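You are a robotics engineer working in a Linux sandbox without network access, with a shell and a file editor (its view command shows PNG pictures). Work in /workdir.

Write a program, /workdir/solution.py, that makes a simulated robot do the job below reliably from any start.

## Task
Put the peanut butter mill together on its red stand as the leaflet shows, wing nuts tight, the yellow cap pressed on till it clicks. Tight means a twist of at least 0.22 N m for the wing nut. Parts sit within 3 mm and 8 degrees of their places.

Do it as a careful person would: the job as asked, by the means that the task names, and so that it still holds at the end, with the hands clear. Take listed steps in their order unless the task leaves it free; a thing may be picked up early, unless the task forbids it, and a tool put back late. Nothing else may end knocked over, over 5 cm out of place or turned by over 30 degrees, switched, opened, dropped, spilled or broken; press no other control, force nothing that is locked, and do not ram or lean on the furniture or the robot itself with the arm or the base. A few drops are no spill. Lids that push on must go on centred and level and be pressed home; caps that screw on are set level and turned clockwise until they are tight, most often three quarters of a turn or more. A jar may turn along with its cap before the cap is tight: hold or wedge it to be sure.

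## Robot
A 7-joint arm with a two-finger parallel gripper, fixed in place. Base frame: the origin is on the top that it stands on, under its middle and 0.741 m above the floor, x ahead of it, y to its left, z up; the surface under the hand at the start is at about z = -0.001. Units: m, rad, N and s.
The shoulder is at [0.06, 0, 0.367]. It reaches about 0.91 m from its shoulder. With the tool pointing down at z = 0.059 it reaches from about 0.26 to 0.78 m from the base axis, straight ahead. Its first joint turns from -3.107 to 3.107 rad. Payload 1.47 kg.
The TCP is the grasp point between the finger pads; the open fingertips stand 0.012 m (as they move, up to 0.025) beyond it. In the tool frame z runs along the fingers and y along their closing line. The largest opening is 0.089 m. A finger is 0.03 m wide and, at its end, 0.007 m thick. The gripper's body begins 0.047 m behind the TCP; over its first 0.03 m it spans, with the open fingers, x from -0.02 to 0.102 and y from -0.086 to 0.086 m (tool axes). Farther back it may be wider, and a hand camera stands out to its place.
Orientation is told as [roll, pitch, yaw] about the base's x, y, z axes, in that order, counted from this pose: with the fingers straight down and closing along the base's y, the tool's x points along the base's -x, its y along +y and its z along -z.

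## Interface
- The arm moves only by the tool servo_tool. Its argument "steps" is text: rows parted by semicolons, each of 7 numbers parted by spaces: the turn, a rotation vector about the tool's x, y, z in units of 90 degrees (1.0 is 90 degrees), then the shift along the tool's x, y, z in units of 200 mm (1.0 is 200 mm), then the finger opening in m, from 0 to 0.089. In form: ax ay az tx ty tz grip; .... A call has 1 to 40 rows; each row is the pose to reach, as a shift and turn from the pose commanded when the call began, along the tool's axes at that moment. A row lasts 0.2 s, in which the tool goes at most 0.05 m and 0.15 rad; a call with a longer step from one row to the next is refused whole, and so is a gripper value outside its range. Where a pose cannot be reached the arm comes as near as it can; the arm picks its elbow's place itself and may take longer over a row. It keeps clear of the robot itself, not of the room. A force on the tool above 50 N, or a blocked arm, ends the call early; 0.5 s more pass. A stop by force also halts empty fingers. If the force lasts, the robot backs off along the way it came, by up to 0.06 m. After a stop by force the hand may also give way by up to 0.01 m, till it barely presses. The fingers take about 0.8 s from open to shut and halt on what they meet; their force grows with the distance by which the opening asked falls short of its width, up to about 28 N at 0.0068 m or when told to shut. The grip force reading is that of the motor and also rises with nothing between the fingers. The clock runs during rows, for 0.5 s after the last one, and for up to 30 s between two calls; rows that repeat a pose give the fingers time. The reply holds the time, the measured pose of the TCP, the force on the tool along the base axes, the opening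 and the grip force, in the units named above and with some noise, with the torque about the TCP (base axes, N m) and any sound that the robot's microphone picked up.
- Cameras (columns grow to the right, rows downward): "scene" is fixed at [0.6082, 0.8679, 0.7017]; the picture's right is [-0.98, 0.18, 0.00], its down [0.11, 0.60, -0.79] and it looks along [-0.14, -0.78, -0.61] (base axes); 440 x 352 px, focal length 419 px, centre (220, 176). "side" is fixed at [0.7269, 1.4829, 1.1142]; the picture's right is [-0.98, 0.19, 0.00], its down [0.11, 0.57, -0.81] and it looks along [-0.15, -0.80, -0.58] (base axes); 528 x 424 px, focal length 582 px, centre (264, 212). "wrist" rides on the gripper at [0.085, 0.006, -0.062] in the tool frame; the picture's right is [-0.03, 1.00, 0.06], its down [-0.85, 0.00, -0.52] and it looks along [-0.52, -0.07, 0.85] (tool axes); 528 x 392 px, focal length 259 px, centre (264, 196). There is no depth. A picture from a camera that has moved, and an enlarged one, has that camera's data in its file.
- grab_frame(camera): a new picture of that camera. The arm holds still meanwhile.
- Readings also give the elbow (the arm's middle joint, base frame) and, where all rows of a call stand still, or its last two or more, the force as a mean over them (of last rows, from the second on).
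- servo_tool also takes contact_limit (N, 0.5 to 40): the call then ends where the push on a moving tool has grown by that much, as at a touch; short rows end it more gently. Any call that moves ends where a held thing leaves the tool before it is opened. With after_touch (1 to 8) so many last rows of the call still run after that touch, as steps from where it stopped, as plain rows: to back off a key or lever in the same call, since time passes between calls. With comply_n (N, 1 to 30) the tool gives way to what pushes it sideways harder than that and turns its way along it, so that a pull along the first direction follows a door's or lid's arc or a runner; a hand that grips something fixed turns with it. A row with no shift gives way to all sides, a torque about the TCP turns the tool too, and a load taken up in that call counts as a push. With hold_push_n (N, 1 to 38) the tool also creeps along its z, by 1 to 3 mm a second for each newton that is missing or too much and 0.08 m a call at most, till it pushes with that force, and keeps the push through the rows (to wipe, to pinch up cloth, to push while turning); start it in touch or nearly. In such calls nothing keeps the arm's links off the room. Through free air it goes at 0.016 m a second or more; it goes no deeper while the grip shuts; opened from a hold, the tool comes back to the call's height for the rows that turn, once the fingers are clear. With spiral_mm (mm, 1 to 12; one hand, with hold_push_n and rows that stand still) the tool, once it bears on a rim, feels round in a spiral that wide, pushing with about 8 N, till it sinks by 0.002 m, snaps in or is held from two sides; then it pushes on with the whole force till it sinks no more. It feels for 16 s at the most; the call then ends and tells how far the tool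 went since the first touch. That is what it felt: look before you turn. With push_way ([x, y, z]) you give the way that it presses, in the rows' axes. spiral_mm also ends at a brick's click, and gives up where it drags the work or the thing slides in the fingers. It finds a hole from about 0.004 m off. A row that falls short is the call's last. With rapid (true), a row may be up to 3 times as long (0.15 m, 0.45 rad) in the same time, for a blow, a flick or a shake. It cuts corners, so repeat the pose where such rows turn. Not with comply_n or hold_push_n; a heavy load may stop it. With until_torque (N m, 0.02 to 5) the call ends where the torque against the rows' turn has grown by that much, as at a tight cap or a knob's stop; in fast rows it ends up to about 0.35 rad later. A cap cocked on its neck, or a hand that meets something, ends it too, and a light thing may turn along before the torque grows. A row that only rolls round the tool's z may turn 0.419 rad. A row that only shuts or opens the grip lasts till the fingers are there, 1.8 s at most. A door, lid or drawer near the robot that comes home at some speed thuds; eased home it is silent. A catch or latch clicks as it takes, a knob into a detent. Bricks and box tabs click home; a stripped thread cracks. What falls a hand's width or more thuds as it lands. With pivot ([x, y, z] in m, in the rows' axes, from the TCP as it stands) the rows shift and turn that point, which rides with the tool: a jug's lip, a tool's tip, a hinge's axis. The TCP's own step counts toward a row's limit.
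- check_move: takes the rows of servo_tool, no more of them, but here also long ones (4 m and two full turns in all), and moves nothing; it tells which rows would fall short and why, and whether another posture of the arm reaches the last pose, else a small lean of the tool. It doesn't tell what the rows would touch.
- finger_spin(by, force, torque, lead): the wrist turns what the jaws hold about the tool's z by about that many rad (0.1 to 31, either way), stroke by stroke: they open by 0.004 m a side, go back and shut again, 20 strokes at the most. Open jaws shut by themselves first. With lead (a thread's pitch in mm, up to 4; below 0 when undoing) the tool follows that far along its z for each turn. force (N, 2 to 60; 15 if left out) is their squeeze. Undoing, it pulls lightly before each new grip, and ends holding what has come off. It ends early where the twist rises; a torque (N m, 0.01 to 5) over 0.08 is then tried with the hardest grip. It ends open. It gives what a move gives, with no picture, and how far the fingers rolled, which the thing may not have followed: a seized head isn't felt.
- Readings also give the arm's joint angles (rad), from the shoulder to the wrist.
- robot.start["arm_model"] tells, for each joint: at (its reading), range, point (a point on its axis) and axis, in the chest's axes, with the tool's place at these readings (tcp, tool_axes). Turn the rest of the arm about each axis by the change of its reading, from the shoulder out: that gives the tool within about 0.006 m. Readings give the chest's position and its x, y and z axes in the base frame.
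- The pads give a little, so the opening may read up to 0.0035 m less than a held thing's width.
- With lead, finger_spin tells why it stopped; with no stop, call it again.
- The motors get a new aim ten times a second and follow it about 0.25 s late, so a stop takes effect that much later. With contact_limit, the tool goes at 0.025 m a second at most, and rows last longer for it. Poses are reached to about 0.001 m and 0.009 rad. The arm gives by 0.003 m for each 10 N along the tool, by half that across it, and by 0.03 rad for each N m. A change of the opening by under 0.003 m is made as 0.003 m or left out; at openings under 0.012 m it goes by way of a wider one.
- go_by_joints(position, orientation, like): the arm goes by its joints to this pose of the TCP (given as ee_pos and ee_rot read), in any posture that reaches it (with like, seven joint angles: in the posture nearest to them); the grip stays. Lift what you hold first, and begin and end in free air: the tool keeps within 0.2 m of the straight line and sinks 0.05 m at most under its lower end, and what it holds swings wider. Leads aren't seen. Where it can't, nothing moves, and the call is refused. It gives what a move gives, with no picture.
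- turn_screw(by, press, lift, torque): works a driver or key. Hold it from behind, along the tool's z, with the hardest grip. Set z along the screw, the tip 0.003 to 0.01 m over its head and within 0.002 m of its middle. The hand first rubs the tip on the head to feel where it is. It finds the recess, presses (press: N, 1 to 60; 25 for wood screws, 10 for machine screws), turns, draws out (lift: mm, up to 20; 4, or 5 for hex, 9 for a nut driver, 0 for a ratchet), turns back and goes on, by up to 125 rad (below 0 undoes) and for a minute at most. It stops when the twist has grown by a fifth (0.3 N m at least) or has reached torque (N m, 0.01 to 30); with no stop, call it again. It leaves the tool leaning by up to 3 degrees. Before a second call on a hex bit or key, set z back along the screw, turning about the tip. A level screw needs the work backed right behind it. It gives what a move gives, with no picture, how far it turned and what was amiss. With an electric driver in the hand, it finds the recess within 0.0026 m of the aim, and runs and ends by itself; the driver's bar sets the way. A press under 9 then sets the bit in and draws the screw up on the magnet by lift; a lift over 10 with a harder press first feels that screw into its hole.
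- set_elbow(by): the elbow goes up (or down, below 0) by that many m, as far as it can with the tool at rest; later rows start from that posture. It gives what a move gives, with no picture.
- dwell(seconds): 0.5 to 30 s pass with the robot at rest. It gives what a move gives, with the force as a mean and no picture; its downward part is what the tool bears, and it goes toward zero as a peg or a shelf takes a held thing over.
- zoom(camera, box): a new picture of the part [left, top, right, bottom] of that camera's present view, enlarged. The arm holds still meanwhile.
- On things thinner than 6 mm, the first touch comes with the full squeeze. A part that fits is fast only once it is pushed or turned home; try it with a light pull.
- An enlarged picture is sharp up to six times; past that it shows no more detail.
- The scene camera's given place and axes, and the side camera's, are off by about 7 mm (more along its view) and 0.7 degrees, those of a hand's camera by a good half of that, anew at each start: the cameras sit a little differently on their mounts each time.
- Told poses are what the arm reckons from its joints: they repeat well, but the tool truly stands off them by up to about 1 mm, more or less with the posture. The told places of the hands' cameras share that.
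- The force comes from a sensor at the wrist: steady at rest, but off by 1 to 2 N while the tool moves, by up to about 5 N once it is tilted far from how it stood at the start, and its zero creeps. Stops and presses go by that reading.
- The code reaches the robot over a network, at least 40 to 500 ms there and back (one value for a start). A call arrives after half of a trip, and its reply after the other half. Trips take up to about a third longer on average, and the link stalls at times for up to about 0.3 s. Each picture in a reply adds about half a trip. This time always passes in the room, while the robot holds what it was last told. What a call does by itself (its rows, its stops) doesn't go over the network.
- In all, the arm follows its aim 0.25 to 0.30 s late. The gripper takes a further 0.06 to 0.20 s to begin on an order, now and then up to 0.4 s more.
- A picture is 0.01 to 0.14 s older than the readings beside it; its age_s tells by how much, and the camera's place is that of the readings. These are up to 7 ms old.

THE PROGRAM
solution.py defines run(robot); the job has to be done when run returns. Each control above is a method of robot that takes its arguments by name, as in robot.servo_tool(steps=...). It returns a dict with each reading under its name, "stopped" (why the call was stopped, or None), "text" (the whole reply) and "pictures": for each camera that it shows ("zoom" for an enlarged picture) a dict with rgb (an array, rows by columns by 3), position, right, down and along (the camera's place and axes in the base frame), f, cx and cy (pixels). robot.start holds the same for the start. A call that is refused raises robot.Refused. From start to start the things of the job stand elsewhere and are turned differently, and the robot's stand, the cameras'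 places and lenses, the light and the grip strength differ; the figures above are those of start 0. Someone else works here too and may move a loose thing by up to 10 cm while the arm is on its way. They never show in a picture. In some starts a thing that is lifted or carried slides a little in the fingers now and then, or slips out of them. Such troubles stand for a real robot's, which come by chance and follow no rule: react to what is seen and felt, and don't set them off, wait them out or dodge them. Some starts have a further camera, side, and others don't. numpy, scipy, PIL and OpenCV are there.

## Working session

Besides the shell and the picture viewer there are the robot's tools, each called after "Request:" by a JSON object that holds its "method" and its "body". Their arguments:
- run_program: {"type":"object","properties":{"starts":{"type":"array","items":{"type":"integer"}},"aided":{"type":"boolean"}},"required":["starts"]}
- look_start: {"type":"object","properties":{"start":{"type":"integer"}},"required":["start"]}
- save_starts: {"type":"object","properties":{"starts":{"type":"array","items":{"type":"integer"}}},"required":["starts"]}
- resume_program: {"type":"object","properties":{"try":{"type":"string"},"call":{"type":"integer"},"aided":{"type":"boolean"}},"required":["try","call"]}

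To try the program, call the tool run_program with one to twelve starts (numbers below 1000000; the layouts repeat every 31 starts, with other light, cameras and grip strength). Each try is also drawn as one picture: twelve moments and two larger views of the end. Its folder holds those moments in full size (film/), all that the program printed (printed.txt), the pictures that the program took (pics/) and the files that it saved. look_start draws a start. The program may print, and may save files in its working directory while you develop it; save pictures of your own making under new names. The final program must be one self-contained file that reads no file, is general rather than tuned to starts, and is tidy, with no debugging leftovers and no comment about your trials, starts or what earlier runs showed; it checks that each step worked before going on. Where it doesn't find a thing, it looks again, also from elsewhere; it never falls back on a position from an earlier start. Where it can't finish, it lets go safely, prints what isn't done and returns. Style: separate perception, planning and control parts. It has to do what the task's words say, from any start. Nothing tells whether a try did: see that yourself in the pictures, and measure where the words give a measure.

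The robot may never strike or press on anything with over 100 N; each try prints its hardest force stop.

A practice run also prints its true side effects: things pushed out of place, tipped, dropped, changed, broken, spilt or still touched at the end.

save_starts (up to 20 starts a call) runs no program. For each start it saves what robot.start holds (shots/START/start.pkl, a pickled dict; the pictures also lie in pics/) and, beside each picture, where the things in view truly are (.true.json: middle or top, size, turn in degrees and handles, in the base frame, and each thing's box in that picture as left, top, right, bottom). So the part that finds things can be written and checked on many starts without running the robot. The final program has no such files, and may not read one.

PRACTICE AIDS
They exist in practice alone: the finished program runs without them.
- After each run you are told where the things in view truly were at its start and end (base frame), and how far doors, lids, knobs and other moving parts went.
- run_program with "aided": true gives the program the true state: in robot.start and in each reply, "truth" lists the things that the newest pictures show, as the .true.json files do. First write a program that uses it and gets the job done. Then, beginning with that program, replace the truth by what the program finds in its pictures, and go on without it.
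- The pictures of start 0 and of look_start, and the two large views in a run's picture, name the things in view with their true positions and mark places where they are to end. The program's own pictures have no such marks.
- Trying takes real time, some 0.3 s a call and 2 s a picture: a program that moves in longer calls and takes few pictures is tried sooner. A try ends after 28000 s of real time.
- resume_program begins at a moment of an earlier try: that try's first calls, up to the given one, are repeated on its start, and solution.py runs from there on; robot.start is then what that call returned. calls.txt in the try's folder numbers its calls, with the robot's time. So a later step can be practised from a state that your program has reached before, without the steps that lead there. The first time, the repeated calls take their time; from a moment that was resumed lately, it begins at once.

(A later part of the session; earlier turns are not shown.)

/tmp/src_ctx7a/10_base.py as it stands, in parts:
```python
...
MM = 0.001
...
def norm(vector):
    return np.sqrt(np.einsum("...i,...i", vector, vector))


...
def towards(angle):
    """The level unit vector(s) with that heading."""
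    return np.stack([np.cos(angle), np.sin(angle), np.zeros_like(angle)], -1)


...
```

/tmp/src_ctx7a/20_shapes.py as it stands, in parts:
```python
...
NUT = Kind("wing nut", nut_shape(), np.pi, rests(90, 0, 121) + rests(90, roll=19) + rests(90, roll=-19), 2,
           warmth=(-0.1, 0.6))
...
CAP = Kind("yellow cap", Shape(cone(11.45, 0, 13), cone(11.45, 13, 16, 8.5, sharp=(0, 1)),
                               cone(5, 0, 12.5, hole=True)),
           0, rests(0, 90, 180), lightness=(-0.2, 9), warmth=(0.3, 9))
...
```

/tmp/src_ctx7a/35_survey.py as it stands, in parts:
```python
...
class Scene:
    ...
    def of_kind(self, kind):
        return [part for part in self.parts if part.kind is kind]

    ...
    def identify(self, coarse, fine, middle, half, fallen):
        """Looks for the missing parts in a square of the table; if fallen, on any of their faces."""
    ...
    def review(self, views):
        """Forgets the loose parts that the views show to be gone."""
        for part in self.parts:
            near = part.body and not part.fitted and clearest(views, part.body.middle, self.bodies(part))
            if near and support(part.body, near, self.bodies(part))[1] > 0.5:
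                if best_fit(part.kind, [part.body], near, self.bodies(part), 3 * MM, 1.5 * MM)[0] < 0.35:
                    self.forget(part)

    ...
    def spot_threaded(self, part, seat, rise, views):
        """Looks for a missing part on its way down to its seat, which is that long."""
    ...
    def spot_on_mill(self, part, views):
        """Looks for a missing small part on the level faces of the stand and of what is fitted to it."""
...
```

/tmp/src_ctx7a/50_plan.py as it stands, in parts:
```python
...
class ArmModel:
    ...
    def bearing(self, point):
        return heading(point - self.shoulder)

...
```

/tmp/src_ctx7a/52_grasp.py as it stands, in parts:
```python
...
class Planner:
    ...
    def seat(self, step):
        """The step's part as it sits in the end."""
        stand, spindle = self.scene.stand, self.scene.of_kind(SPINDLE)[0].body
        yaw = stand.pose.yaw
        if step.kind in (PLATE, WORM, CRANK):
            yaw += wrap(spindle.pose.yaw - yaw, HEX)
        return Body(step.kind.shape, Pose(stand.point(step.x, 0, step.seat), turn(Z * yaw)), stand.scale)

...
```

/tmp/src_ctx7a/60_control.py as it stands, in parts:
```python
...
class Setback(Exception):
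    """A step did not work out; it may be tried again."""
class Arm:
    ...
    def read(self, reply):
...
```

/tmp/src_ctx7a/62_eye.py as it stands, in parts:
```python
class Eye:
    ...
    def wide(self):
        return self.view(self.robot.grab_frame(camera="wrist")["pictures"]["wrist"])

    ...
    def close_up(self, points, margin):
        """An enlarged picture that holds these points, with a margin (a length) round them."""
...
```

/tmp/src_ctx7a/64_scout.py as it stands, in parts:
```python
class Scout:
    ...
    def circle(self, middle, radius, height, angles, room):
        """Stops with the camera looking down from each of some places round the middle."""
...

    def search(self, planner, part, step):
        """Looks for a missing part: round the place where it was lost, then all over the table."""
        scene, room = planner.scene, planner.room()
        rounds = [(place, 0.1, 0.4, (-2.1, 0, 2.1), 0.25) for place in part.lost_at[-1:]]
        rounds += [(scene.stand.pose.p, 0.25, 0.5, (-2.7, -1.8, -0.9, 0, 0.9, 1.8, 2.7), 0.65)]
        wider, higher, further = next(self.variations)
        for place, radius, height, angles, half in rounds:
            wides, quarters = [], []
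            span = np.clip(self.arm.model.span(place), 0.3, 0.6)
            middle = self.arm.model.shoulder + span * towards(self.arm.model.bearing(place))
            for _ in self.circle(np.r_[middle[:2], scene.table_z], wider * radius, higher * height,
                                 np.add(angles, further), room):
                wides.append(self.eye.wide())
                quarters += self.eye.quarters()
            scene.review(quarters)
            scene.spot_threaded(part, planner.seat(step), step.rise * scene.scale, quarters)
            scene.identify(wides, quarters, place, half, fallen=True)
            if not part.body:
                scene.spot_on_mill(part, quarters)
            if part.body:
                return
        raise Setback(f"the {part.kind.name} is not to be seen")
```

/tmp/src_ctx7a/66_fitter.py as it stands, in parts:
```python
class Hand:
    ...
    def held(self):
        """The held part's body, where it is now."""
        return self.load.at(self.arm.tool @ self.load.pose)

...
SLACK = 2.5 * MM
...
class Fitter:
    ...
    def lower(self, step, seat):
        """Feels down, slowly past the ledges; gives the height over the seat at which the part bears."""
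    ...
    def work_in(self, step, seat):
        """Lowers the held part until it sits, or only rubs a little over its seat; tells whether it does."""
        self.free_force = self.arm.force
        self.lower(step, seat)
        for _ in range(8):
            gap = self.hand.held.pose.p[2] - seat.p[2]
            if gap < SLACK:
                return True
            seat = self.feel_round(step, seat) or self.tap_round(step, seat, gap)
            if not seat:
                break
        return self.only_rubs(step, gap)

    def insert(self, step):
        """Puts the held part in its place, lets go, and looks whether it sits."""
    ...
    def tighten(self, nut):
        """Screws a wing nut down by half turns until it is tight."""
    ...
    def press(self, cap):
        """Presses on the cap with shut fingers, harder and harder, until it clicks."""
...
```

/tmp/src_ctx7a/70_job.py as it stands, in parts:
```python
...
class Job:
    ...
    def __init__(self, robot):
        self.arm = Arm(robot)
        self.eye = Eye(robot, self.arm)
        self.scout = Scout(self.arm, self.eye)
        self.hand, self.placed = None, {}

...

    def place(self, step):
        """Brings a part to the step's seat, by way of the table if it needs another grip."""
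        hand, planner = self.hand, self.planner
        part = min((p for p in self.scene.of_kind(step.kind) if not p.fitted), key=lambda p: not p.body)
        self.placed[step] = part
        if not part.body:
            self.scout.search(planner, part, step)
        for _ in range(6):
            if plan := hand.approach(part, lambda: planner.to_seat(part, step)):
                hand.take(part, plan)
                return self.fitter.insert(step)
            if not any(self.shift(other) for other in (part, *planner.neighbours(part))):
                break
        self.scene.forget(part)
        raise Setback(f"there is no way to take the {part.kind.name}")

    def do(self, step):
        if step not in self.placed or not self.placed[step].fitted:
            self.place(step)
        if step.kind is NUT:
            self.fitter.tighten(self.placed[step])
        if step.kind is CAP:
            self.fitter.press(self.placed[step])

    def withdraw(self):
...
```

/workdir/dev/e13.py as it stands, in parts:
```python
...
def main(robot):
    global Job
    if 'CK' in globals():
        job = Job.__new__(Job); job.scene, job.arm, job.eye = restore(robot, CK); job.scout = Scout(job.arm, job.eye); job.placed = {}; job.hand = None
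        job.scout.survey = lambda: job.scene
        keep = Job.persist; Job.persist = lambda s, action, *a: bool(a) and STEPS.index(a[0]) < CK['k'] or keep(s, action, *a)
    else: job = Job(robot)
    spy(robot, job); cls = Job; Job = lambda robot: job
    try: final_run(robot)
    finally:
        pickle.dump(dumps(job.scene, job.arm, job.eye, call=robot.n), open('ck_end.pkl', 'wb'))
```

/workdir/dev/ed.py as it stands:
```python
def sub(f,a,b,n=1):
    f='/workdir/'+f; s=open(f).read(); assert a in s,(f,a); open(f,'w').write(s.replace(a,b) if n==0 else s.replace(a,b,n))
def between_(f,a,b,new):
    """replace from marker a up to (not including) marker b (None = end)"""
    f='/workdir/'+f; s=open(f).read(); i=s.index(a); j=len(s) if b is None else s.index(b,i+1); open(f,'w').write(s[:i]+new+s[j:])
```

```bash
cd /workdir && cat > /tmp/e.py <<'EOF'
exec(open('dev/ed.py').read())
sub('src/70_job.py', '''        part = min((p for p in self.scene.of_kind(step.kind) if not p.fitted), key=lambda p: not p.body)
        self.placed[step] = part
        if not part.body:''', '''        if not part.body:''')
sub('src/70_job.py', '''    def place(self, step):
        """Brings a part to the step's seat''', '''    def place(self, part, step):
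        """Brings a part to the step's seat''')
sub('src/70_job.py', '''        if step not in self.placed or not self.placed[step].fitted:
            self.place(step)
        if step.kind is NUT:
            self.fitter.tighten(self.placed[step])
        if step.kind is CAP:
            self.fitter.press(self.placed[step])
''', '''        """Does what is left of a step; once begun, it keeps to the same one of two like parts."""
        if step not in self.chosen:
            self.chosen[step] = min(self.scene.of_kind(step.kind), key=lambda part: (part.fitted, not part.body))
        part = self.chosen[step]
        if not part.fitted:
            self.place(part, step)
        if step.kind is NUT:
            self.fitter.tighten(part)
        if step.kind is CAP:
            self.fitter.press(part)
''')
sub('src/70_job.py', 'self.hand, self.placed = None, {}', 'self.hand, self.chosen = None, {}')
sub('src/70_job.py', '''            self.scout.search(planner, part, step)
''', '''            self.scout.search(planner, part, step)
            if part.fitted:
                return
''')
sub('src/70_job.py', '''                return self.fitter.insert(step)
''', '''                self.fitter.insert(step)
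                return
''')
sub('src/66_fitter.py', '''        self.lower(step, seat)
        for _ in range(8):
            gap = self.hand.held.pose.p[2] - seat.p[2]
            if gap < SLACK:
                return True''', '''        slack = np.clip(self.lower(step, seat) - 2 * MM, SLACK, 4 * MM)
        for _ in range(8):
            gap = self.hand.held.pose.p[2] - seat.p[2]
            if gap < slack:
                return True''')
sub('dev/e13.py', 'job.placed = {}', 'job.chosen = {}')
EOF
python3 /tmp/e.py; sed -n 20,60p src/70_job.py; cat dev/ck.py dev/build.sh dev/res.sh; cat dev/o.sh; dev/o.sh 030_start72 | sed -n '/===== 10/,$p' | head -60
```

```text
        self.hand = Hand(self.arm, self.eye, self.planner)
        self.fitter = Fitter(self.hand)

    def shift(self, part):
        """Moves a part to a better place or posture on the table; tells whether there was one."""
        plan = self.hand.approach(part, lambda: self.planner.to_table(part))
        if plan:
            self.hand.take(part, plan)
            self.hand.set_down()
        return plan is not None

    def place(self, part, step):
        """Brings a part to the step's seat, by way of the table if it needs another grip."""
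        hand, planner = self.hand, self.planner
        if not part.body:
            self.scout.search(planner, part, step)
            if part.fitted:
                return
        for _ in range(6):
            if plan := hand.approach(part, lambda: planner.to_seat(part, step)):
                hand.take(part, plan)
                self.fitter.insert(step)
                return
            if not any(self.shift(other) for other in (part, *planner.neighbours(part))):
                break
        self.scene.forget(part)
        raise Setback(f"there is no way to take the {part.kind.name}")

    def do(self, step):
        """Does what is left of a step; once begun, it keeps to the same one of two like parts."""
        if step not in self.chosen:
            self.chosen[step] = min(self.scene.of_kind(step.kind), key=lambda part: (part.fitted, not part.body))
        part = self.chosen[step]
        if not part.fitted:
            self.place(part, step)
        if step.kind is NUT:
            self.fitter.tighten(part)
        if step.kind is CAP:
            self.fitter.press(part)

    def withdraw(self):
import base64, zlib
def dumps(scene, arm, eye, **extra):
    B = lambda b: b and (b.pose.p, b.pose.R, b.scale)
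    return dict(stand=B(scene.stand), leaflet=B(scene.fixed[1]), corners=scene.corners, parts=[(B(p.body), p.fitted) for p in scene.parts],
                corr=(eye.correction.p, eye.correction.R), mount=(eye.told_mount.p, eye.told_mount.R), lens=(eye.lens.f, eye.lens.centre, eye.lens.size),
                aim=(arm.aim.p, arm.aim.R), opening=arm.opening, model={k: (v.p, v.R) if isinstance(v, Pose) else v for k, v in vars(arm.model).items()}, **extra)
def checkpoint(robot, name, scene, arm, eye, **extra):
    robot.dwell(seconds=0.5)
    pickle.dump(dumps(scene, arm, eye, call=robot.n, **extra), open(f'ck_{name}.pkl', 'wb')); P('CK', name, robot.n)
def restore_scene(c):
    B = lambda s, b: b and Body(s, Pose(b[0], b[1]), b[2])
    global find_table_edge
    keep = find_table_edge; find_table_edge = lambda *a: c['corners']
    scene = Scene(B(STAND, c['stand']), B(LEAFLET, c['leaflet']), None); find_table_edge = keep
    for p, (b, f) in zip(scene.parts, c['parts']): p.body, p.fitted = B(p.kind.shape, b), f
    model = ArmModel.__new__(ArmModel); vars(model).update(c['model']); model.tool = Pose(*model.tool)
    return scene, model, Pose(*c['mount']) @ Pose(*c['corr'])
def restore(robot, c):
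    scene, model, _ = restore_scene(c)
    arm = Arm.__new__(Arm); arm.robot, arm.model, arm.opening, arm.aim = robot, model, c['opening'], Pose(*c['aim']); arm.has_clicked = False; arm.read(robot.start)
    eye = Eye.__new__(Eye); eye.robot, eye.arm, eye.told_mount, eye.correction = robot, arm, Pose(*c['mount']), Pose(*c['corr'])
    eye.lens = View.__new__(View); eye.lens.f, eye.lens.centre, eye.lens.size = c['lens']
    robot.n = c['call']
    return scene, arm, eye
NAMES = {'brass bush':BUSH,'white thrust ring':RING,'mill spindle':SPINDLE,'toothed grinding plate':PLATE,'feed worm':WORM,'red upper plate':UPPER,'black spacer':SPACER,'blue spring':SPRING,'steel hopper':HOPPER,'mill crank':CRANK,'wing nut':NUT,'yellow end cap':CAP,'spindle block':BLOCK}
def true_of(robot, kind, near):
    tt = [t for t in robot.truth or () if NAMES.get(t['name']) is kind]
    if not tt: return None
    t = min(tt, key=lambda t: norm(t['centre'] - near))
    return f"d{mm(t['centre'] - near)} yaw {t['yaw']} tilt {t['tilt']}"
def draw(bodies,v,zoom=2,crop=True,others=(),size=500,pad=10):
    im=cv2.resize(v.rgb[...,::-1],None,fx=zoom,fy=zoom,interpolation=cv2.INTER_CUBIC); allp=[]
    for b in bodies:
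        l=outline(b,v,[o for o in [*bodies,*others] if o is not b]); Q=(l.pixels+.5)*zoom-.5; allp.append((v.project(b.skin)+.5)*zoom)
        for p in Q: cv2.circle(im,tuple(int(x) for x in np.round(p*16)),12,(0,255,0),-1,cv2.LINE_AA,4)
    if crop:
        Q=np.vstack(allp); c=(Q.min(0)+Q.max(0))/2; h=min(2000,(Q.max(0)-Q.min(0)).max()/2+pad)
        im=cv2.resize(cv2.getRectSubPix(im,(int(2*h),int(2*h)),tuple(map(float,np.clip(c,0,np.array(im.shape[1::-1])-1)))),(size,size))
    return im

def shot(robot, name, bodies, view, others=()):
    cv2.imwrite(f'o_{robot.n:04d}_{name.replace(" ", "_")}.jpg', draw(bodies, view, 1, False, others))
def pdiff(a, b, axes=np.eye(3)): return f'{mm((b.p - a.p) @ axes)} {np.round(np.degrees(turn_vector(b.R @ a.R.T) @ axes), 1)}'
#!/bin/bash
# build.sh            -> final solution.py ;  build.sh dev/x.py -> src + harness + x
cd /workdir
if [ $# = 0 ]; then cat src/*.py > solution.py; else cat src/*.py > solution.py; printf '\nfinal_run = globals().get("run")\n' >> solution.py; cat dev/harness.py "$@" >> solution.py; fi
python3 -m py_compile solution.py && wc -l solution.py
#!/bin/bash
# res.sh runs/NNN_x/ck_name.pkl dev/x.py : build with an embedded checkpoint CK
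cd /workdir
python3 -c "
import base64,pickle,sys
b=open('$1','rb').read(); print('CK = pickle.loads(base64.b64decode(%r))'%base64.b64encode(b)); print('call',pickle.loads(b)['call'],file=sys.stderr)" > /tmp/ck_embed.py
shift; dev/build.sh dev/ck.py /tmp/ck_embed.py "$@"
#!/bin/bash
# o.sh run [width]: compact log
grep -v '\] zoom\|\] grab' /workdir/runs/$1*/out.txt | sed 's/the force on the tool changed by as much as was asked.*/TOUCH/; s/np.float64(\([-0-9]*\.[0-9]\{1,2\}\)[0-9]*)/\1/g; s/  */ /g; s/\[ /[/g' | cut -c1-${2:-220}
===== 10 wing nut call 244
 [245] dwell t389 {'seconds': 0.5} [411.7 80.2 234.6] F [-0.4 -0.3 0.1] M [0.05 -0.07 0. ] w 21.6 0.1 
 [246] servo t391 [411.7 80.2 234.6] F [-0.5 -0.2 0.1] M [0.03 -0.09 0. ] w 52.4 0.1 
 [247] go_by t394 [501.5 448.4 197.8] F [-0.4 -0.4 0.4] M [0.06 -0.07 0. ] w 52.4 0.1 
 [248] go_by t396 [501.4 447.4 96.9] F [-0.4 -0.3 0.5] M [0.03 -0.06 0.01] w 52.4 0.0 
refit True [0.2 0.6 -0. ] [-1.8 -2.2 0.2] [0.79 1. ] d[-0.1 0.4 -0.3] yaw -40.0 tilt 90
take [l0.20 y5 c0.0 > l-1.37 y56 c0.0 =0.9] w38
 [250] servo t398 [498.7 450.6 51.7] F [-0.4 -0.5 0.2] M [0.07 -0.05 0.02] w 52.4 0.0 
 [251] servo t400 {'contact_limit': 5} [500. 450.3 27.2] F [-0.2 -0.3 0.1] M [0.04 -0.02 0.02] w 52.4 0.1 
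 [252] servo t402 [499.9 450.3 26.9] F [-0.6 -0.4 0.2] M [0.05 -0.06 0.02] w 36.4 24.5 
 [253] servo t403 [497.2 452.4 96.8] F [-0.1 -0.5 0.1] M [0.07 -0.02 0.02] w 36.4 23.9 
 [254] go_by t406 [504.3 311. 158.4] F [0.9 -0.5 0.6] M [0.12 0.1 -0.03] w 36.4 24.0 
 [255] go_by t407 [500.8 199.9 221.4] F [1.7 0.5 -0.2] M [-0.03 0.08 -0.17] w 36.4 24.0 
 [256] servo t409 [500.7 199.9 161.4] F [2. 0.7 0.1] M [0.02 0.08 -0.2 ] w 36.4 23.7 
inhand True [0.3 -0.1 0. ] [-0. 0. -2.2] [0.72 1. ] d[0.4 -0.2 0.2] yaw -12.0 tilt 0
host [-0.6 -0.1 -0. ] [0.65 0.05]
 [259] servo t411 [500.3 200.9 149.3] F [1.7 0.3 0.2] M [0.05 0.06 -0.18] w 36.4 23.8 
 [260] servo t414 {'contact_limit': 2.5} [500.7 200.4 139.6] F [2. 0.3 0.5] M [-0.03 0.08 -0.19] w 36.4 23.0 stopped in row 12: TOUCH
gap -0.9 [-0.2 -0.5] d[0.3 0.3 -0. ] yaw -12.0 tilt 0
 [261] servo t415 [500.7 200.4 139.6] F [1.7 0.3 0.3] M [0.04 0.06 -0.17] w 43.5 0.0 
 [262] servo t417 [500.5 200.8 221.2] F [1.6 0.5 0.1] M [-0.01 0.08 -0.16] w 43.5 0.1 
seated False [0. 0. 0.] [0. 0. 0.] [0.41 1. ] d[0.1 0.4 -0.9] yaw -12.0 tilt 0
PRINT Setback: the wing nut is not seen in its seat.
===== 10 wing nut call 263
 [264] servo t420 [500.8 200.8 221.1] F [1.4 0.3 0.2] M [0.02 0.07 -0.13] w 37.7 0.1 
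 [265] go_by t422 [471.1 188.5 330.5] F [1.7 0.6 0.3] M [0.01 0.08 -0.17] w 37.7 0.1 
 [266] go_by t424 [416.5 46.2 221.9] F [0.2 -0.1 0.1] M [0.03 0.01 0.02] w 37.7 0.1 
 [267] go_by t427 [398.2 -8.1 115. ] F [-1.9 -0.2 0.4] M [-0.02 -0.21 -0.18] w 37.7 0.0 
refit True [-0.1 -0.1 0. ] [-1.8 -0.9 -0.1] [0.88 1. ] d[-0.2 0.8 -0.3] yaw 118.0 tilt 90
take [l0.77 y112 c0.6 > l0.80 y90 c0.3 =2.9] w22.49496312836854
 [269] servo t429 [375.2 31. 58. ] F [-1.6 -0.4 0.4] M [0.02 -0.2 -0.16] w 37.7 0.1 
 [270] servo t432 {'contact_limit': 5} [368.3 42. 28.9] F [-1.7 -0.2 0. ] M [0.03 -0.18 -0.15] w 37.7 0.0 
 [271] servo t433 [368.4 41.8 29.1] F [-1.5 -0.6 0.9] M [0. -0.21 -0.16] w 10.4 24.3 
 [272] servo t435 [396. -5.3 116.7] F [-1.6 -0.1 -0.2] M [0.02 -0.17 -0.14] w 10.4 24.2 
 [273] go_by t437 [395.7 -4.7 217.6] F [-1.3 -0.4 0.1] M [0.03 -0.14 -0.12] w 10.4 23.7 
 [274] go_by t440 [399.7 330.4 324.3] F [-1.7 -0.3 0. ] M [0.03 -0.19 -0.13] w 10.4 23.7 
 [275] go_by t442 [399. 330.9 105.4] F [-1.8 -0.3 0.1] M [0.02 -0.21 -0.16] w 10.4 24.6 
 [276] servo t443 [399.4 331.4 45.3] F [-1.8 -0.1 0. ] M [0.02 -0.2 -0.14] w 10.4 24.0 
 [277] servo t444 [399.1 330.4 45.5] F [-1.6 -0.2 -0.2] M [0.04 -0.16 -0.12] w 10.4 24.0 
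 [278] servo t449 {'contact_limit': 1.5} [398.5 330.6 28.8] F [-1.6 -0.3 0.7] M [0.02 -0.18 -0.12] w 10.4 24.1 stopped in row 19: TOUCH
 [279] servo t450 [398.5 330.7 28.8] F [-1.7 0. 0.3] M [-0.01 -0.2 -0.11] w 37.2 0.0 
 [280] servo t452 [398.2 330.2 104.5] F [-1.6 -0.1 -0.1] M [0.03 -0.16 -0.12] w 37.2 0.0 
refit True [4.8 1. 0. ] [11.6 11.3 2.3] [0.88 1. ] d[-0.1 0. -0.3] yaw 135.0 tilt 90
 [282] go_by t455 [397.1 339.1 94.9] F [-0.2 -0.6 0.4] M [0.09 -0.05 0.01] w 37.2 0.0 
refit True [-0.5 0.2 0. ] [2.1 2.1 -0.1] [0.81 1. ] d[0.4 -0.1 -0.3] yaw 135.0 tilt 90
 [284] servo t457 [397.1 339.2 94.9] F [-0.5 -0.4 0.3] M [0.07 -0.08 0.01] w 37.2 0.1 
refit True [-0. -0. -0.] [-0. -0. 0.] [0.81 1. ] d[0.5 -0.1 -0.3] yaw 135.0 tilt 90
take [l-0.04 y90 c0.0 > l1.16 y-92 c0.5 =1.0] w21.6
 [286] servo t459 [397. 338.6 50.4] F [-0.1 -0.5 0.1] M [0.08 -0.02 0.01] w 37.2 0.0 
 [287] servo t461 {'contact_limit': 5} [396.7 339.2 25.3] F [-0.5 -0.5 0.2] M [0.08 -0.08 0.02] w 37.2 0.0 
 [288] servo t463 [396.7 339.2 25.4] F [-0.5 -0.5 0.5] M [0.05 -0.06 0.01] w 20.9 23.6 
 [289] servo t464 [396. 337.7 95.1] F [-0.6 -0.5 0.3] M [0.07 -0.1 0. ] w 20.9 23.5 
 [290] go_by t466 [400.1 336.4 126.8] F [-0.8 -0.4 0.1] M [0.05 -0.13 -0.01] w 20.9 24.0 
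 [291] go_by t468 [370.1 342.8 138.3] F [-0.6 0. 0.1] M [0. -0.07 -0.02] w 20.9 23.9 
 REFUSED go_by_joints it found no way there; nothing moved
 [292] go_by t470 [306.2 345.5 132.2] F [-0.4 0. 0.4] M [-0.01 -0.07 0.01] w 20.9 23.7 
 [293] go_by t473 [333. 299.9 127.8] F [-0.3 -0.1 0.4] M [-0.01 0. 0.02] w 20.9 23.3 
 [294] go_by t475 [351.2 297. 161. ] F [1.7 0.5 0.2] M [-0.01 0.16 -0.17] w 20.9 24.6 
 [295] go_by t476 [381.5 349.1 99.9] F [1.7 0.3 0.2] M [0.03 0.16 -0.13] w 20.9 23.5 
 [296] servo t478 [381.8 347.9 40.3] F [1.8 0.3 0.3] M [0.03 0.16 -0.13] w 20.9 23.8 
```

```bash
cd /workdir && cat src/10_base.py src/30_view.py
```

```text
"""Assembles the peanut butter mill on its red stand.

Parts of this file, in order: geometry, the shapes of the things, perception,
planning, control, and the job itself.
"""
import itertools
import re
from dataclasses import dataclass, field, replace
from functools import cached_property, lru_cache

import cv2
import numpy as np
from scipy.ndimage import distance_transform_edt
from scipy.optimize import least_squares
from scipy.sparse.csgraph import dijkstra
from scipy.spatial import cKDTree
from scipy.spatial.transform import Rotation

MM = 0.001
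X, Y, Z = np.eye(3)
TOOL_DOWN = np.diag([-1.0, 1.0, -1.0])


# =============================================================================
# Geometry
# =============================================================================

def turn(vector):
    """The rotation matrix of a rotation vector."""
    return cv2.Rodrigues(np.asarray(vector, float))[0]


def turn_vector(matrix):
    return Rotation.from_matrix(matrix).as_rotvec()


def norm(vector):
    return np.sqrt(np.einsum("...i,...i", vector, vector))


def unit(vector):
    return vector / np.maximum(norm(vector), 1e-12)[..., None]


def wrap(angle, period=2 * np.pi):
    return (angle + period / 2) % period - period / 2


def heading(vector):
    return np.arctan2(vector[1], vector[0])


def towards(angle):
    """The level unit vector(s) with that heading."""
    return np.stack([np.cos(angle), np.sin(angle), np.zeros_like(angle)], -1)


def between(a, b):
    """The shortest rotation that takes the unit vector a to b."""
    axis = np.cross(a, b)
    return turn(unit(axis) * np.arctan2(norm(axis), a @ b))


def leaning(yaw, lean=0.0):
    """Tool axes with a level closing line and the camera's side towards yaw.

    The fingers point down, and by the lean towards the camera's side.
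    """
    return turn(Z * (yaw + np.pi)) @ turn(Y * lean) @ TOOL_DOWN


def lean_of(axes):
    """The lean of tool axes whose closing line is level."""
    return np.arctan2(axes[2, 0], -axes[2, 2])


def circle(count, period=2 * np.pi):
    return np.arange(count) * period / count


@dataclass(frozen=True, eq=False)
class Pose:
    p: np.ndarray = field(default_factory=lambda: np.zeros(3))
    R: np.ndarray = field(default_factory=lambda: np.eye(3))

    def __matmul__(self, other):
        return Pose(self.p + self.R @ other.p, self.R @ other.R)

    def inverse(self):
        return Pose(-self.R.T @ self.p, self.R.T)

    def apply(self, points):
        return points @ self.R.T + self.p

    def local(self, points):
        return (points - self.p) @ self.R

    def shifted(self, shift):
        return Pose(self.p + shift, self.R)

    def turned(self, vector, about=None):
        about = self.p if about is None else about
        rotation = turn(vector)
        return Pose(about + rotation @ (self.p - about), rotation @ self.R)

    def blend(self, other, share):
        return Pose(self.p + share * (other.p - self.p),
                    self.R @ turn(share * turn_vector(self.R.T @ other.R)))

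    def apart(self, other):
        """Distance and angle to another pose."""
        return norm(other.p - self.p), norm(turn_vector(self.R.T @ other.R))

    @property
    def yaw(self):
        return heading(self.R[:, 0])

    @property
    def tilt(self):
        return np.arccos(np.clip(self.R[2, 2], -1, 1))


@dataclass
class Solid:
    """A convex piece of a shape, or a convex hole in it."""
    normals: np.ndarray
    offsets: np.ndarray
    creases: np.ndarray
    tangents: np.ndarray
    skin: np.ndarray
    hole: bool = False
    lathe: tuple = None

    def __post_init__(self):
        self.middle = (self.skin.min(0) + self.skin.max(0)) / 2
        self.radius = norm(self.skin - self.middle).max() + 1 * MM

    def depth(self, points):
        return (self.offsets[:, None] - self.normals @ points.T).min(0)

    def span(self, starts, rays):
        """Where each ray enters and leaves, as shares of its length."""
        slack = 0.05 * MM if self.hole else -0.05 * MM
        rate = self.normals @ rays.T + 1e-14
        share = ((self.offsets + slack)[:, None] - self.normals @ starts.T) / rate
        entering = rate < 0
        return np.where(entering, share, -np.inf).max(0), np.where(entering, np.inf, share).min(0)


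def passing(thing, directions, eye):
    """Which of the lines of sight pass through the ball round a solid or a body."""
    away = thing.middle - eye
    return away @ away - (directions @ away) ** 2 < thing.radius ** 2


def spaced(length, step, least=1):
    """Evenly spread shares between 0 and 1, about a step apart on that length."""
    count = max(least, int(round(length / step)))
    return (np.arange(count) + 0.5) / count


def cone(r0, z0, z1, r1=None, at=(0, 0), hole=False, sharp=(True, True), step=1.5):
    """A cylinder or a cut cone about z (mm); sharp tells which of its rims are edges."""
    r1 = r0 if r1 is None else r1
    middle, slope = np.array([*at, 0.0]), (r1 - r0) / (z1 - z0)
    sides = 48 if max(r0, r1) > 20 else 24
    fit = 1.0 if hole else np.cos(np.pi / sides)
    normals = towards(np.arange(sides) * 2 * np.pi / sides) - slope * fit * Z
    offsets = normals @ middle + fit * (r0 - slope * z0)
    creases, tangents, skin = [np.zeros((0, 3))], [np.zeros((0, 3))], []
    for radius, z, is_edge in zip((r0, r1), (z0, z1), sharp):
        if is_edge:
            out = towards(2 * np.pi * spaced(2 * np.pi * radius, step, 24))
            creases.append(middle + radius * out + z * Z)
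            tangents.append(np.cross(Z, out))
    outline = np.array([(0, z0), (r0, z0), (r1, z1), (0, z1)], float)
    for a, b in zip(outline, outline[1:]):
        for radius, z in np.linspace(a, b, int(norm(b - a) / 4) + 2):
            skin.append(middle + z * Z
                        + radius * towards(2 * np.pi * spaced(2 * np.pi * radius, 4)))
    length = norm(normals)
    return Solid(np.vstack([normals / length[:, None], Z, -Z]),
                 np.r_[offsets / length, z1, -z0] * MM, np.vstack(creases) * MM,
                 np.vstack(tangents), np.vstack(skin) * MM, hole,
                 None if hole else (middle * MM, r0 * MM, slope, z0 * MM, z1 * MM, step * MM))


def prism(corners, z0, z1, frame=Pose(), hole=False, sharp=True, step=1.5):
    """A convex polygon (mm, anticlockwise) drawn out along the z of its frame (mm)."""
    corners = np.c_[np.array(corners, float), np.zeros(len(corners))]
    sides = np.roll(corners, -1, 0) - corners
    normals = np.vstack([unit(np.cross(sides, Z)), Z, -Z])
    offsets = np.r_[(normals[:-2] * corners).sum(1), z1, -z0]
    lines = [(c + z * Z, s) for c, s in zip(corners, sides) for z in (z0, z1)]
    lines += [(c + z0 * Z, (z1 - z0) * Z) for c in corners if z1 - z0 > 5]
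    creases = [a + spaced(norm(s), step)[:, None] * s for a, s in lines]
    tangents = [np.tile(unit(s), (len(c), 1)) for c, (_, s) in zip(creases, lines)]
    gap = max(4.0, step)
    skin = creases + [c + z * Z + np.linspace(0, 1, int(norm(s) / gap) + 2)[:, None] * s
                      for c, s in zip(corners, sides)
                      for z in np.linspace(z0, z1, int((z1 - z0) / gap) + 2)]
    low, high = corners.min(0), corners.max(0)
    face = np.array(list(itertools.product(np.arange(low[0], high[0], gap),
                                           np.arange(low[1], high[1], gap), (z0, z1))))
    skin.append(face[(face @ normals[:-2].T < offsets[:-2]).all(1)])
    normals = normals @ frame.R.T
    shown = slice(None if sharp else 0)
    return Solid(normals, (offsets + normals @ frame.p) * MM,
                 frame.apply(np.vstack(creases))[shown] * MM,
                 np.vstack(tangents)[shown] @ frame.R.T, frame.apply(np.vstack(skin)) * MM, hole)


def box(x0, x1, y0, y1, z0, z1, **options):
    return prism([(x0, y0), (x1, y0), (x1, y1), (x0, y1)], z0, z1, **options)


def hexagon(flats, z0, z1, **options):
    """A hexagonal prism with that width across its flats, two of them facing along x."""
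    corners = towards((np.arange(6) + 0.5) * np.pi / 3)[:, :2] * flats / np.sqrt(3)
    return prism(corners, z0, z1, **options)


class Shape:
    """A union of convex solids, less its holes."""

    def __init__(self, *solids):
        self.pieces = [s for s in solids if not s.hole]
        self.holes = [s for s in solids if s.hole]
        creases = np.vstack([s.creases for s in solids])
        real = self.on_surface(creases)
        self.creases = creases[real]
        self.tangents = np.vstack([s.tangents for s in solids])[real]
        skin = np.vstack([s.skin for s in solids])
        backed = np.maximum(self.depth(skin + 0.5 * MM * Z), self.depth(skin - 0.5 * MM * Z)) > -0.3 * MM
        skin = skin[self.on_surface(skin) & backed]
        self.low, self.high = skin.min(0), skin.max(0)
        self.skin = skin[np.unique(np.round(skin / (2 * MM)), axis=0, return_index=True)[1]]
        self.middle = (self.low + self.high) / 2
        self.radius = norm(skin - self.middle).max()

    def depth(self, points):
        """How far inside the points lie; below 0 outside."""
        depth = np.max([s.depth(points) for s in self.pieces], 0)
        for hole in self.holes:
            depth = np.minimum(depth, -hole.depth(points))
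        return depth

    def on_surface(self, points):
        return np.abs(self.depth(points)) < 0.2 * MM

    def edges(self, eye):
        """Points and tangents of the creases and of the outline as seen from the eye."""
        points, tangents = [np.zeros((0, 3))], [np.zeros((0, 3))]
        for middle, r0, slope, z0, z1, step in (s.lathe for s in self.pieces if s.lathe):
            away = eye - middle
            cosine = (r0 + slope * (away[2] - z0)) / max(norm(away[:2]), 1e-9)
            if abs(cosine) > 0.97:
                continue
            for side in (-1, 1):
                out = towards(heading(away) + side * np.arccos(cosine))
                line = (slope * out + Z) * (z1 - z0)
                shares = spaced(norm(line), step)[:, None]
                points.append(middle + r0 * out + z0 * Z + shares * line)
                tangents.append(np.tile(unit(line), (len(shares), 1)))
        points, tangents = np.vstack(points), np.vstack(tangents)
        real = self.on_surface(points)
        return np.vstack([self.creases, points[real]]), np.vstack([self.tangents, tangents[real]])

    def hides(self, points, eye):
        """Which of the points this shape hides from the eye."""
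        rays = eye - points
        first, directions = 0.3 * MM / norm(rays), unit(rays)
        hidden = np.zeros(len(points), bool)
        for piece in self.pieces:
            near = np.flatnonzero(passing(piece, directions, eye) & ~hidden)
            if not len(near):
                continue
            enter, leave = piece.span(points[near], rays[near])
            enter, leave = np.maximum(enter, first[near]), np.minimum(leave, 1.0)
            near, enter, leave = (values[enter < leave] for values in (near, enter, leave))
            gaps = [hole.span(points[near], rays[near]) for hole in self.holes
                    if len(near) and norm(hole.middle - piece.middle) < hole.radius + piece.radius]
            for start, end in gaps * min(len(gaps), 3):
                enter = np.where((start <= enter) & (enter < end), end, enter)
            hidden[near] = enter < leave
        return hidden


@dataclass(frozen=True, eq=False)
class Body:
    """A shape of some size at some pose."""
    shape: Shape
    pose: Pose
    scale: float = 1.0

    def at(self, pose):
        return replace(self, pose=pose)

    def point(self, *mm):
        return self.pose.apply(np.array(mm) * MM * self.scale)

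    @cached_property
    def middle(self):
        return self.pose.apply(self.shape.middle * self.scale)

    @property
    def radius(self):
        return self.shape.radius * self.scale

    @cached_property
    def skin(self):
        return self.pose.apply(self.shape.skin * self.scale)

    @property
    def ground(self):
        """The place under its middle, as low as its lowest point."""
        return np.r_[self.middle[:2], self.skin[:, 2].min()]

    def overlaps(self, other):
        if norm(self.middle - other.middle) > self.radius + other.radius:
            return False
        return any((b.shape.depth(b.pose.local(a.skin[::3]) / b.scale) > 2 * MM).sum() > 3
                   for a, b in ((self, other), (other, self))) or norm(self.middle - other.middle) < 8 * MM

    def edges(self, eye):
        points, tangents = self.shape.edges(self.pose.local(eye) / self.scale)
        return self.pose.apply(points * self.scale), tangents @ self.pose.R.T

    def may_hide(self, other, eye):
        sight, away = other.middle - eye, self.middle - eye
        return norm(away - np.clip(away @ sight / (sight @ sight), 0, 1) * sight) < self.radius + other.radius

    def hides(self, points, eye):
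        near = passing(self, unit(points - eye), eye)
        hidden = np.zeros(len(points), bool)
        if near.any():
            hidden[near] = self.shape.hides(self.pose.local(points[near]) / self.scale,
                                            self.pose.local(eye) / self.scale)
        return hidden


# =============================================================================
# Perception: pictures, and fitting shapes to their edges
# =============================================================================

TONES = np.log(np.arange(256, dtype=np.float32) + 40)


class View:
    """A picture with the pose of its camera, and the hand as it stood then."""

    def __init__(self, picture, correction=Pose(), hand=None):
        axes = np.column_stack([picture[k] for k in ("right", "down", "along")])
        self.told = Pose(np.array(picture["position"], float), turn(turn_vector(axes)))
        self.pose = self.told @ correction
        self.rgb = np.ascontiguousarray(picture["rgb"])
        self.f = float(picture["f"])
        self.centre = np.array([picture["cx"], picture["cy"]]) - 0.5
        self.size = np.array(self.rgb.shape[1::-1])
        self.hand = hand

    def project(self, points):
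        local = self.pose.local(points)
        return local[..., :2] / np.maximum(local[..., 2:], 1e-4) * self.f + self.centre

    def rays(self, pixels):
        flat = (np.asarray(pixels, float) - self.centre) / self.f
        return np.concatenate([flat, np.ones_like(flat[..., :1])], -1) @ self.pose.R.T

    def on_level(self, pixels, z):
        rays = self.rays(pixels)
        return self.pose.p + rays * (z - self.pose.p[2]) / np.minimum(rays[..., 2:], -1e-3)

    def shows(self, pixels, margin=2):
        return ((pixels >= margin) & (pixels <= self.size - 1 - margin)).all(-1)

    def open_pixels(self, bodies=()):
        """A mask of the pixels that the hand and these bodies leave free."""
        mask = np.ones(self.size[::-1], np.uint8)
        for body in (self.hand, *bodies):
            for piece in body.shape.pieces:
                points = body.pose.apply(piece.skin * body.scale)
                points = points[self.pose.local(points)[:, 2] > 0.015]
                if len(points):
                    hull = cv2.convexHull(self.project(points).astype(np.int32))
                    cv2.fillConvexPoly(mask, hull, 0)
                    cv2.polylines(mask, [hull], True, 0, int(5 * MM / self.pixel_size(points.mean(0))) + 2)
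        return mask

    def pixel_size(self, point):
        return max(self.pose.local(point)[2], 0.02) / self.f

    @lru_cache(maxsize=16)
    def smooth(self, sigma):
        """The blurred picture, with its dark tones spread out."""
        return cv2.GaussianBlur(cv2.LUT(self.rgb, TONES), (0, 0), sigma)

    @lru_cache(maxsize=28)
    def grain(self, sigma):
        """Per pixel the doubled angle of its edge, as a vector up to 1 long for a clear edge."""
        gx, gy = (cv2.Sobel(self.smooth(sigma), cv2.CV_32F, *d, scale=0.125) for d in ((1, 0), (0, 1)))
        xx, yy, xy = (cv2.transform(product, np.ones((1, 3))) for product in (gx * gx, gy * gy, gx * gy))
        floor = 5 * float(np.median((xx + yy)[::3, ::3])) + 1e-6
        return cv2.merge([part / (xx + yy + floor) for part in (xx - yy, 2 * xy)]), floor


def sample(image, pixels):
    """The image's values at these pixels."""
    flat = pixels.reshape(-1, 2).astype(np.float32)
    grid = np.resize(flat, (len(flat) // 1024 + 1, 1024, 2))
    values = cv2.remap(image, grid, None, cv2.INTER_LINEAR, borderMode=cv2.BORDER_REPLICATE)
    return values.reshape(-1, *image.shape[2:])[:len(flat)].reshape(pixels.shape[:-1] + image.shape[2:])


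@dataclass
class Outline:
    """The edge points of a body that a view shows; share is what others leave of them."""
    points: np.ndarray
    pixels: np.ndarray
    normals: np.ndarray
    weights: np.ndarray
    share: float

    def doubled(self):
        nx, ny = self.normals.T
        return np.c_[nx * nx - ny * ny, 2 * nx * ny]


def outline(body, view, others=()):
    eye = view.pose.p
    points, tangents = body.edges(eye)
    weights = norm(np.cross(tangents, unit(points - eye)))
    own = ~body.hides(points, eye) & (weights > 0.15)
    points, tangents, weights = points[own], tangents[own], weights[own]
    pixels = view.project(points)
    seen = view.shows(pixels)
    for other in (*others, view.hand):
        if other is not None and seen.any() and other.may_hide(body, eye):
            seen[seen] = ~other.hides(points[seen], eye)
    along = unit(view.project(points + tangents * 0.1 * MM) - pixels)[seen]
    return Outline(points[seen], pixels[seen], along[:, ::-1] * [1, -1], weights[seen],
                   weights[seen].sum() / max(weights.sum(), 1e-9))


def support(body, views, others=(), sigma=1.0):
    """How well the pictures' edges bear out the body (up to 1), and how much of it is in view."""
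    total = weight = share = 0.0
    for view in views:
        line = outline(body, view, others)
        share += line.share / len(views)
        if len(line.points):
            steps = np.array([-1.0, 0.0, 1.0])[:, None, None] * line.normals
            agreement = (sample(view.grain(sigma)[0], line.pixels + steps) * line.doubled()).sum(-1)
            total += agreement.max(0) @ line.weights
            weight += line.weights.sum()
    return total / (weight + 3), share


def colour(body, views, others=()):
    """The body's lightness against its surroundings, and its warmth (red over blue)."""
    found = []
    for view in views:
        points = body.skin
        seen = view.shows(view.project(points))
        for other in (body, view.hand, *others):
            seen &= ~other.hides(points, view.pose.p)
        if seen.sum() > 5:
            around = body.middle + 2 * body.radius * towards(circle(24))
            own, ground = (np.median(sample(view.smooth(0.5), view.project(p)), 0)
                           for p in (0.85 * points[seen] + 0.15 * body.middle, around))
            found.append((own[:2].mean() - ground[:2].mean(), own[0] - own[2]))
    return np.mean(found, 0) if found else np.zeros(2)


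def edge_offsets(view, line, reach):
    """For each outline point: how far off (pixels) the nearest clear edge is, and how clear."""
    sigma = 0.8 if reach < 5 else 1.5
    steps = np.arange(-np.ceil(reach) - 1.5, np.ceil(reach) + 1.75, 0.5)
    across = line.pixels[:, None] + steps[None, :, None] * line.normals[:, None]
    along = (line.normals[:, ::-1] * [1, -1])[:, None]
    tones = sum(sample(view.smooth(sigma), across + k * along) for k in (-1.5, 0, 1.5)) / 3
    slope = norm(tones[:, 2:] - tones[:, :-2])
    before, here, after = slope[:, :-2], slope[:, 1:-1], slope[:, 2:]
    clear = here ** 2 / (here ** 2 + view.grain(sigma)[1])
    merit = np.where((here >= before) & (here >= after),
                     clear * here ** 0.3 * np.exp(-(steps[2:-2] / reach) ** 2), 0)
    pick = np.arange(len(merit)), merit.argmax(1)
    bend = np.maximum(2 * here[pick] - before[pick] - after[pick], 1e-9)
    offsets = steps[2:-2][pick[1]] + np.clip(0.25 * (after[pick] - before[pick]) / bend, -0.5, 0.5)
    return offsets, np.where(merit[pick] > 0, clear[pick], 0)


FREEDOMS = ("x", "y", "z", "roll", "pitch", "yaw", "scale")


def refine(body, views, others=(), reach=2 * MM, axes=np.eye(3), **spreads):
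    """Fits a body to the edges near its outline.

    The keywords name what may change (FREEDOMS, along and about the given axes) and
    by how much it is expected to.
    """
    free = [FREEDOMS.index(name) for name in spreads]
    prior = 1 / np.array(list(spreads.values())) ** 2
    moved = np.zeros(len(free))
    for narrowing in (1, 1, 0.6, 0.4, 0.2, 0, 0):
        matrix, vector, middle = np.diag(prior), -prior * moved, body.middle
        for view in views:
            line = outline(body, view, others)
            if len(line.points) < 5:
                continue
            pixels = np.clip(narrowing * reach / view.pixel_size(middle), 1.5, 25)
            offsets, clear = edge_offsets(view, line, pixels)
            local = view.pose.local(line.points)
            inward = -(line.normals * local[:, :2]).sum(1) / local[:, 2]
            pull = np.c_[line.normals, inward] @ view.pose.R.T * (view.f / local[:, 2:])
            lever = line.points - middle
            rates = np.c_[pull @ axes, np.cross(lever, pull) @ axes, (lever * pull).sum(1)][:, free]
            weights = 0.3 * line.weights * clear / (1 + (offsets / (0.4 * pixels)) ** 2)
            matrix = matrix + rates.T @ (weights[:, None] * rates)
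            vector = vector + rates.T @ (weights * offsets)
        step = np.zeros(7)
        step[free] = np.linalg.solve(matrix, vector)
        moved += step[free]
        pose = body.pose.turned(axes @ step[3:6], middle)
        pose = pose.shifted(axes @ step[:3] + step[6] * (pose.p - middle))
        body = Body(body.shape, pose, body.scale * (1 + step[6]))
    return body


def scan(bodies, views, reach, grain, others=(), plane=(X, Y), keep=1):
    """Slides each body over a plane and gives the best-fitting (score, body) pairs.

    The grain is the coarseness of the search, as a length.
    """
    steps = np.arange(-reach, reach + grain / 4, grain / 2)
    shifts = (steps[:, None, None] * plane[0] + steps[None, :, None] * plane[1]).reshape(-1, 3)
    shifts = shifts[norm(shifts) <= reach]
    middle, layers = bodies[0].middle, []
    for view in views:
        wanted = 0.6 * grain / view.pixel_size(middle)
        sigma = min((1.0, 1.5, 2.2, 3.3, 5.0), key=lambda s: abs(np.log(s / wanted)))
        stride = max(1, int(sigma))
        half = int(1.3 * reach / view.pixel_size(middle) / stride) + 2
        padded = np.pad(view.grain(sigma)[0][::stride, ::stride], ((half,) * 2, (half,) * 2, (0, 0)))
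        layers.append((view, stride, half, padded))
    found = []
    for body in bodies:
        total, weight = np.zeros(len(shifts)), 3.0
        for view, stride, half, padded in layers:
            line = outline(body, view, others)
            if len(line.points) < 5:
                continue
            cells = np.round(line.pixels / stride).astype(int)
            cells = np.minimum(cells, (view.size - 1) // stride)
            (u0, v0), (u1, v1) = cells.min(0), cells.max(0) + 1
            pattern = np.zeros((v1 - v0, u1 - u0, 2), np.float32)
            np.add.at(pattern, (cells[:, 1] - v0, cells[:, 0] - u0),
                      line.doubled() * line.weights[:, None])
            scores = cv2.matchTemplate(padded[v0:v1 + 2 * half, u0:u1 + 2 * half], pattern,
                                       cv2.TM_CCORR)
            anchor = line.points.mean(0)
            total += sample(scores, (view.project(anchor + shifts) - view.project(anchor)) / stride + half)
            weight += line.weights.sum()
        best = total.argmax()
        found.append((total[best] / weight, body.at(body.pose.shifted(shifts[best]))))
    return sorted(found, key=lambda pair: -pair[0])[:keep]
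```

```bash
cd /workdir && cat > /tmp/e.py <<'EOF'
exec(open('dev/ed.py').read())
between_('src/64_scout.py', '    def search(self, planner, part, step):', '        raise Setback(f"the {part.kind.name} is not to be seen")', '''    def search(self, planner, part, step):
        """Looks for a missing part: round the place where it was lost, then all over the table."""
        scene, room, seat, rise = planner.scene, planner.room(), planner.seat(step), step.rise * planner.scene.scale
        rounds = [(place, 0.1, 0.4, (-2.1, 0, 2.1), 0.25) for place in part.lost_at[-1:]]
        rounds += [(scene.stand.pose.p, 0.25, 0.5, (-2.7, -1.8, -0.9, 0, 0.9, 1.8, 2.7), 0.65)]
        lost_near_seat = any(norm((place - seat.middle)[:2]) < 0.07 for place in part.lost_at)
        wider, higher, further = next(self.variations)
        for place, radius, height, angles, half in rounds:
            wides, quarters, close_ups = [], [], []
            span = np.clip(self.arm.model.span(place), 0.3, 0.6)
            middle = self.arm.model.shoulder + span * towards(self.arm.model.bearing(place))
            for _ in self.circle(np.r_[middle[:2], scene.table_z], wider * radius, higher * height,
                                 np.add(angles, further), room):
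                wides.append(self.eye.wide())
                quarters += self.eye.quarters()
                if lost_near_seat:
                    close_ups.append(self.eye.close_up(np.vstack([seat.skin, seat.skin + rise * Z]), 0.02))
            scene.review(quarters)
            scene.spot_threaded(part, seat, rise, close_ups)
            scene.identify(wides, quarters, place, half, fallen=True)
            if not part.body:
                scene.spot_on_mill(part, quarters)
            if part.body:
                return
''')
EOF
cat dev/ed.py; python3 /tmp/e.py; tail -32 src/64_scout.py; cat dev/harness.py
```

```text
def sub(f,a,b,n=1):
    f='/workdir/'+f; s=open(f).read(); assert a in s,(f,a); open(f,'w').write(s.replace(a,b) if n==0 else s.replace(a,b,n))
def between_(f,a,b,new):
    """replace from marker a up to (not including) marker b (None = end)"""
    f='/workdir/'+f; s=open(f).read(); i=s.index(a); j=len(s) if b is None else s.index(b,i+1); open(f,'w').write(s[:i]+new+s[j:])
        stand = self.fit_stand(stand, pan + wides, close_ups, quarters, table_z)
        scene = Scene(stand, find_leaflet(pan + wides, stand) or Body(LEAFLET, behind), wides)
        scene.identify(wides, quarters, stand.pose.p, 0.55, fallen=False)
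        return scene

    def search(self, planner, part, step):
        """Looks for a missing part: round the place where it was lost, then all over the table."""
        scene, room, seat, rise = planner.scene, planner.room(), planner.seat(step), step.rise * planner.scene.scale
        rounds = [(place, 0.1, 0.4, (-2.1, 0, 2.1), 0.25) for place in part.lost_at[-1:]]
        rounds += [(scene.stand.pose.p, 0.25, 0.5, (-2.7, -1.8, -0.9, 0, 0.9, 1.8, 2.7), 0.65)]
        lost_near_seat = any(norm((place - seat.middle)[:2]) < 0.07 for place in part.lost_at)
        wider, higher, further = next(self.variations)
        for place, radius, height, angles, half in rounds:
            wides, quarters, close_ups = [], [], []
            span = np.clip(self.arm.model.span(place), 0.3, 0.6)
            middle = self.arm.model.shoulder + span * towards(self.arm.model.bearing(place))
            for _ in self.circle(np.r_[middle[:2], scene.table_z], wider * radius, higher * height,
                                 np.add(angles, further), room):
                wides.append(self.eye.wide())
                quarters += self.eye.quarters()
                if lost_near_seat:
                    close_ups.append(self.eye.close_up(np.vstack([seat.skin, seat.skin + rise * Z]), 0.02))
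            scene.review(quarters)
            scene.spot_threaded(part, seat, rise, close_ups)
            scene.identify(wides, quarters, place, half, fallen=True)
            if not part.body:
                scene.spot_on_mill(part, quarters)
            if part.body:
                return
        raise Setback(f"the {part.kind.name} is not to be seen")


# ---------------------------------------------------------------- dev harness
import pickle, time, traceback, sys, os
np.set_printoptions(precision=2, suppress=True, linewidth=220)
OUT = None
def P(*a):
    print(*a, file=OUT, flush=True)
def mm(v): return np.round(np.asarray(v) * 1000, 1)
class Recorder:
    def __init__(s, robot):
        global OUT
        OUT = open('out.txt', 'w')
        s.robot = robot; s.start = robot.start; s.Refused = robot.Refused; s.n = 0
        s.file = open('rec.pkl', 'wb'); s.keep('start', {}, robot.start); s.truth = robot.start.get('truth'); s.t0 = time.time(); s.time = 0
    def keep(s, name, kw, r):
        if isinstance(r, dict):
            r = dict(r); r['pictures'] = {k: {**p, 'rgb': cv2.imencode('.png', p['rgb'])[1]} for k, p in (r.get('pictures') or {}).items()}
        pickle.dump((name, kw, r), s.file); s.file.flush()
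    def __getattr__(s, name):
        def call(**kw):
            s.n += 1
            try: r = getattr(s.robot, name)(**kw)
            except s.Refused as e:
                s.n -= 1; P(f'  REFUSED', name, str(e)[:200]); raise
            s.keep(name, kw, r); s.last = r
            if r.get('truth') is not None: s.truth = r['truth']
            opts = {k: v for k, v in kw.items() if k not in ('steps', 'position', 'orientation', 'like', 'box', 'camera')}
            if 'ee_pos' in r and name not in ('zoom', 'grab_frame'):
                s.time = r['time_s']
                extra = [l for l in r['text'].splitlines() if l.strip() and not l.startswith(('time_s', 'ee_', 'ft_', 'moment', 'grip_w', 'grasp_f', 'joint a', 'elbow', 'chest', 'mean force', 'truth', 'joints allow', 'stops so far'))]
                P(f'  [{s.n}] {name[:5]} t{r["time_s"]:.0f}', opts or '', mm(r['ee_pos']), 'F', np.round(r['ft_force'], 1), 'M', np.round(r['moment'], 2), 'w', mm(r['grip_width']), r['grasp_force'], ' | '.join(extra)[:420])
            else: P(f'  [{s.n}] {name}', r['text'][:200].replace('\n', ' ') if name == 'check_move' else '')
            return r
        return call
def run(robot):
    r = Recorder(robot)
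    try: main(r)
    except Exception: P(traceback.format_exc()); print(traceback.format_exc()[-600:])
    print('calls', r.n, 'real', round(time.time() - r.t0), 'cpu', round(time.process_time()), 'sim', r.time)
```

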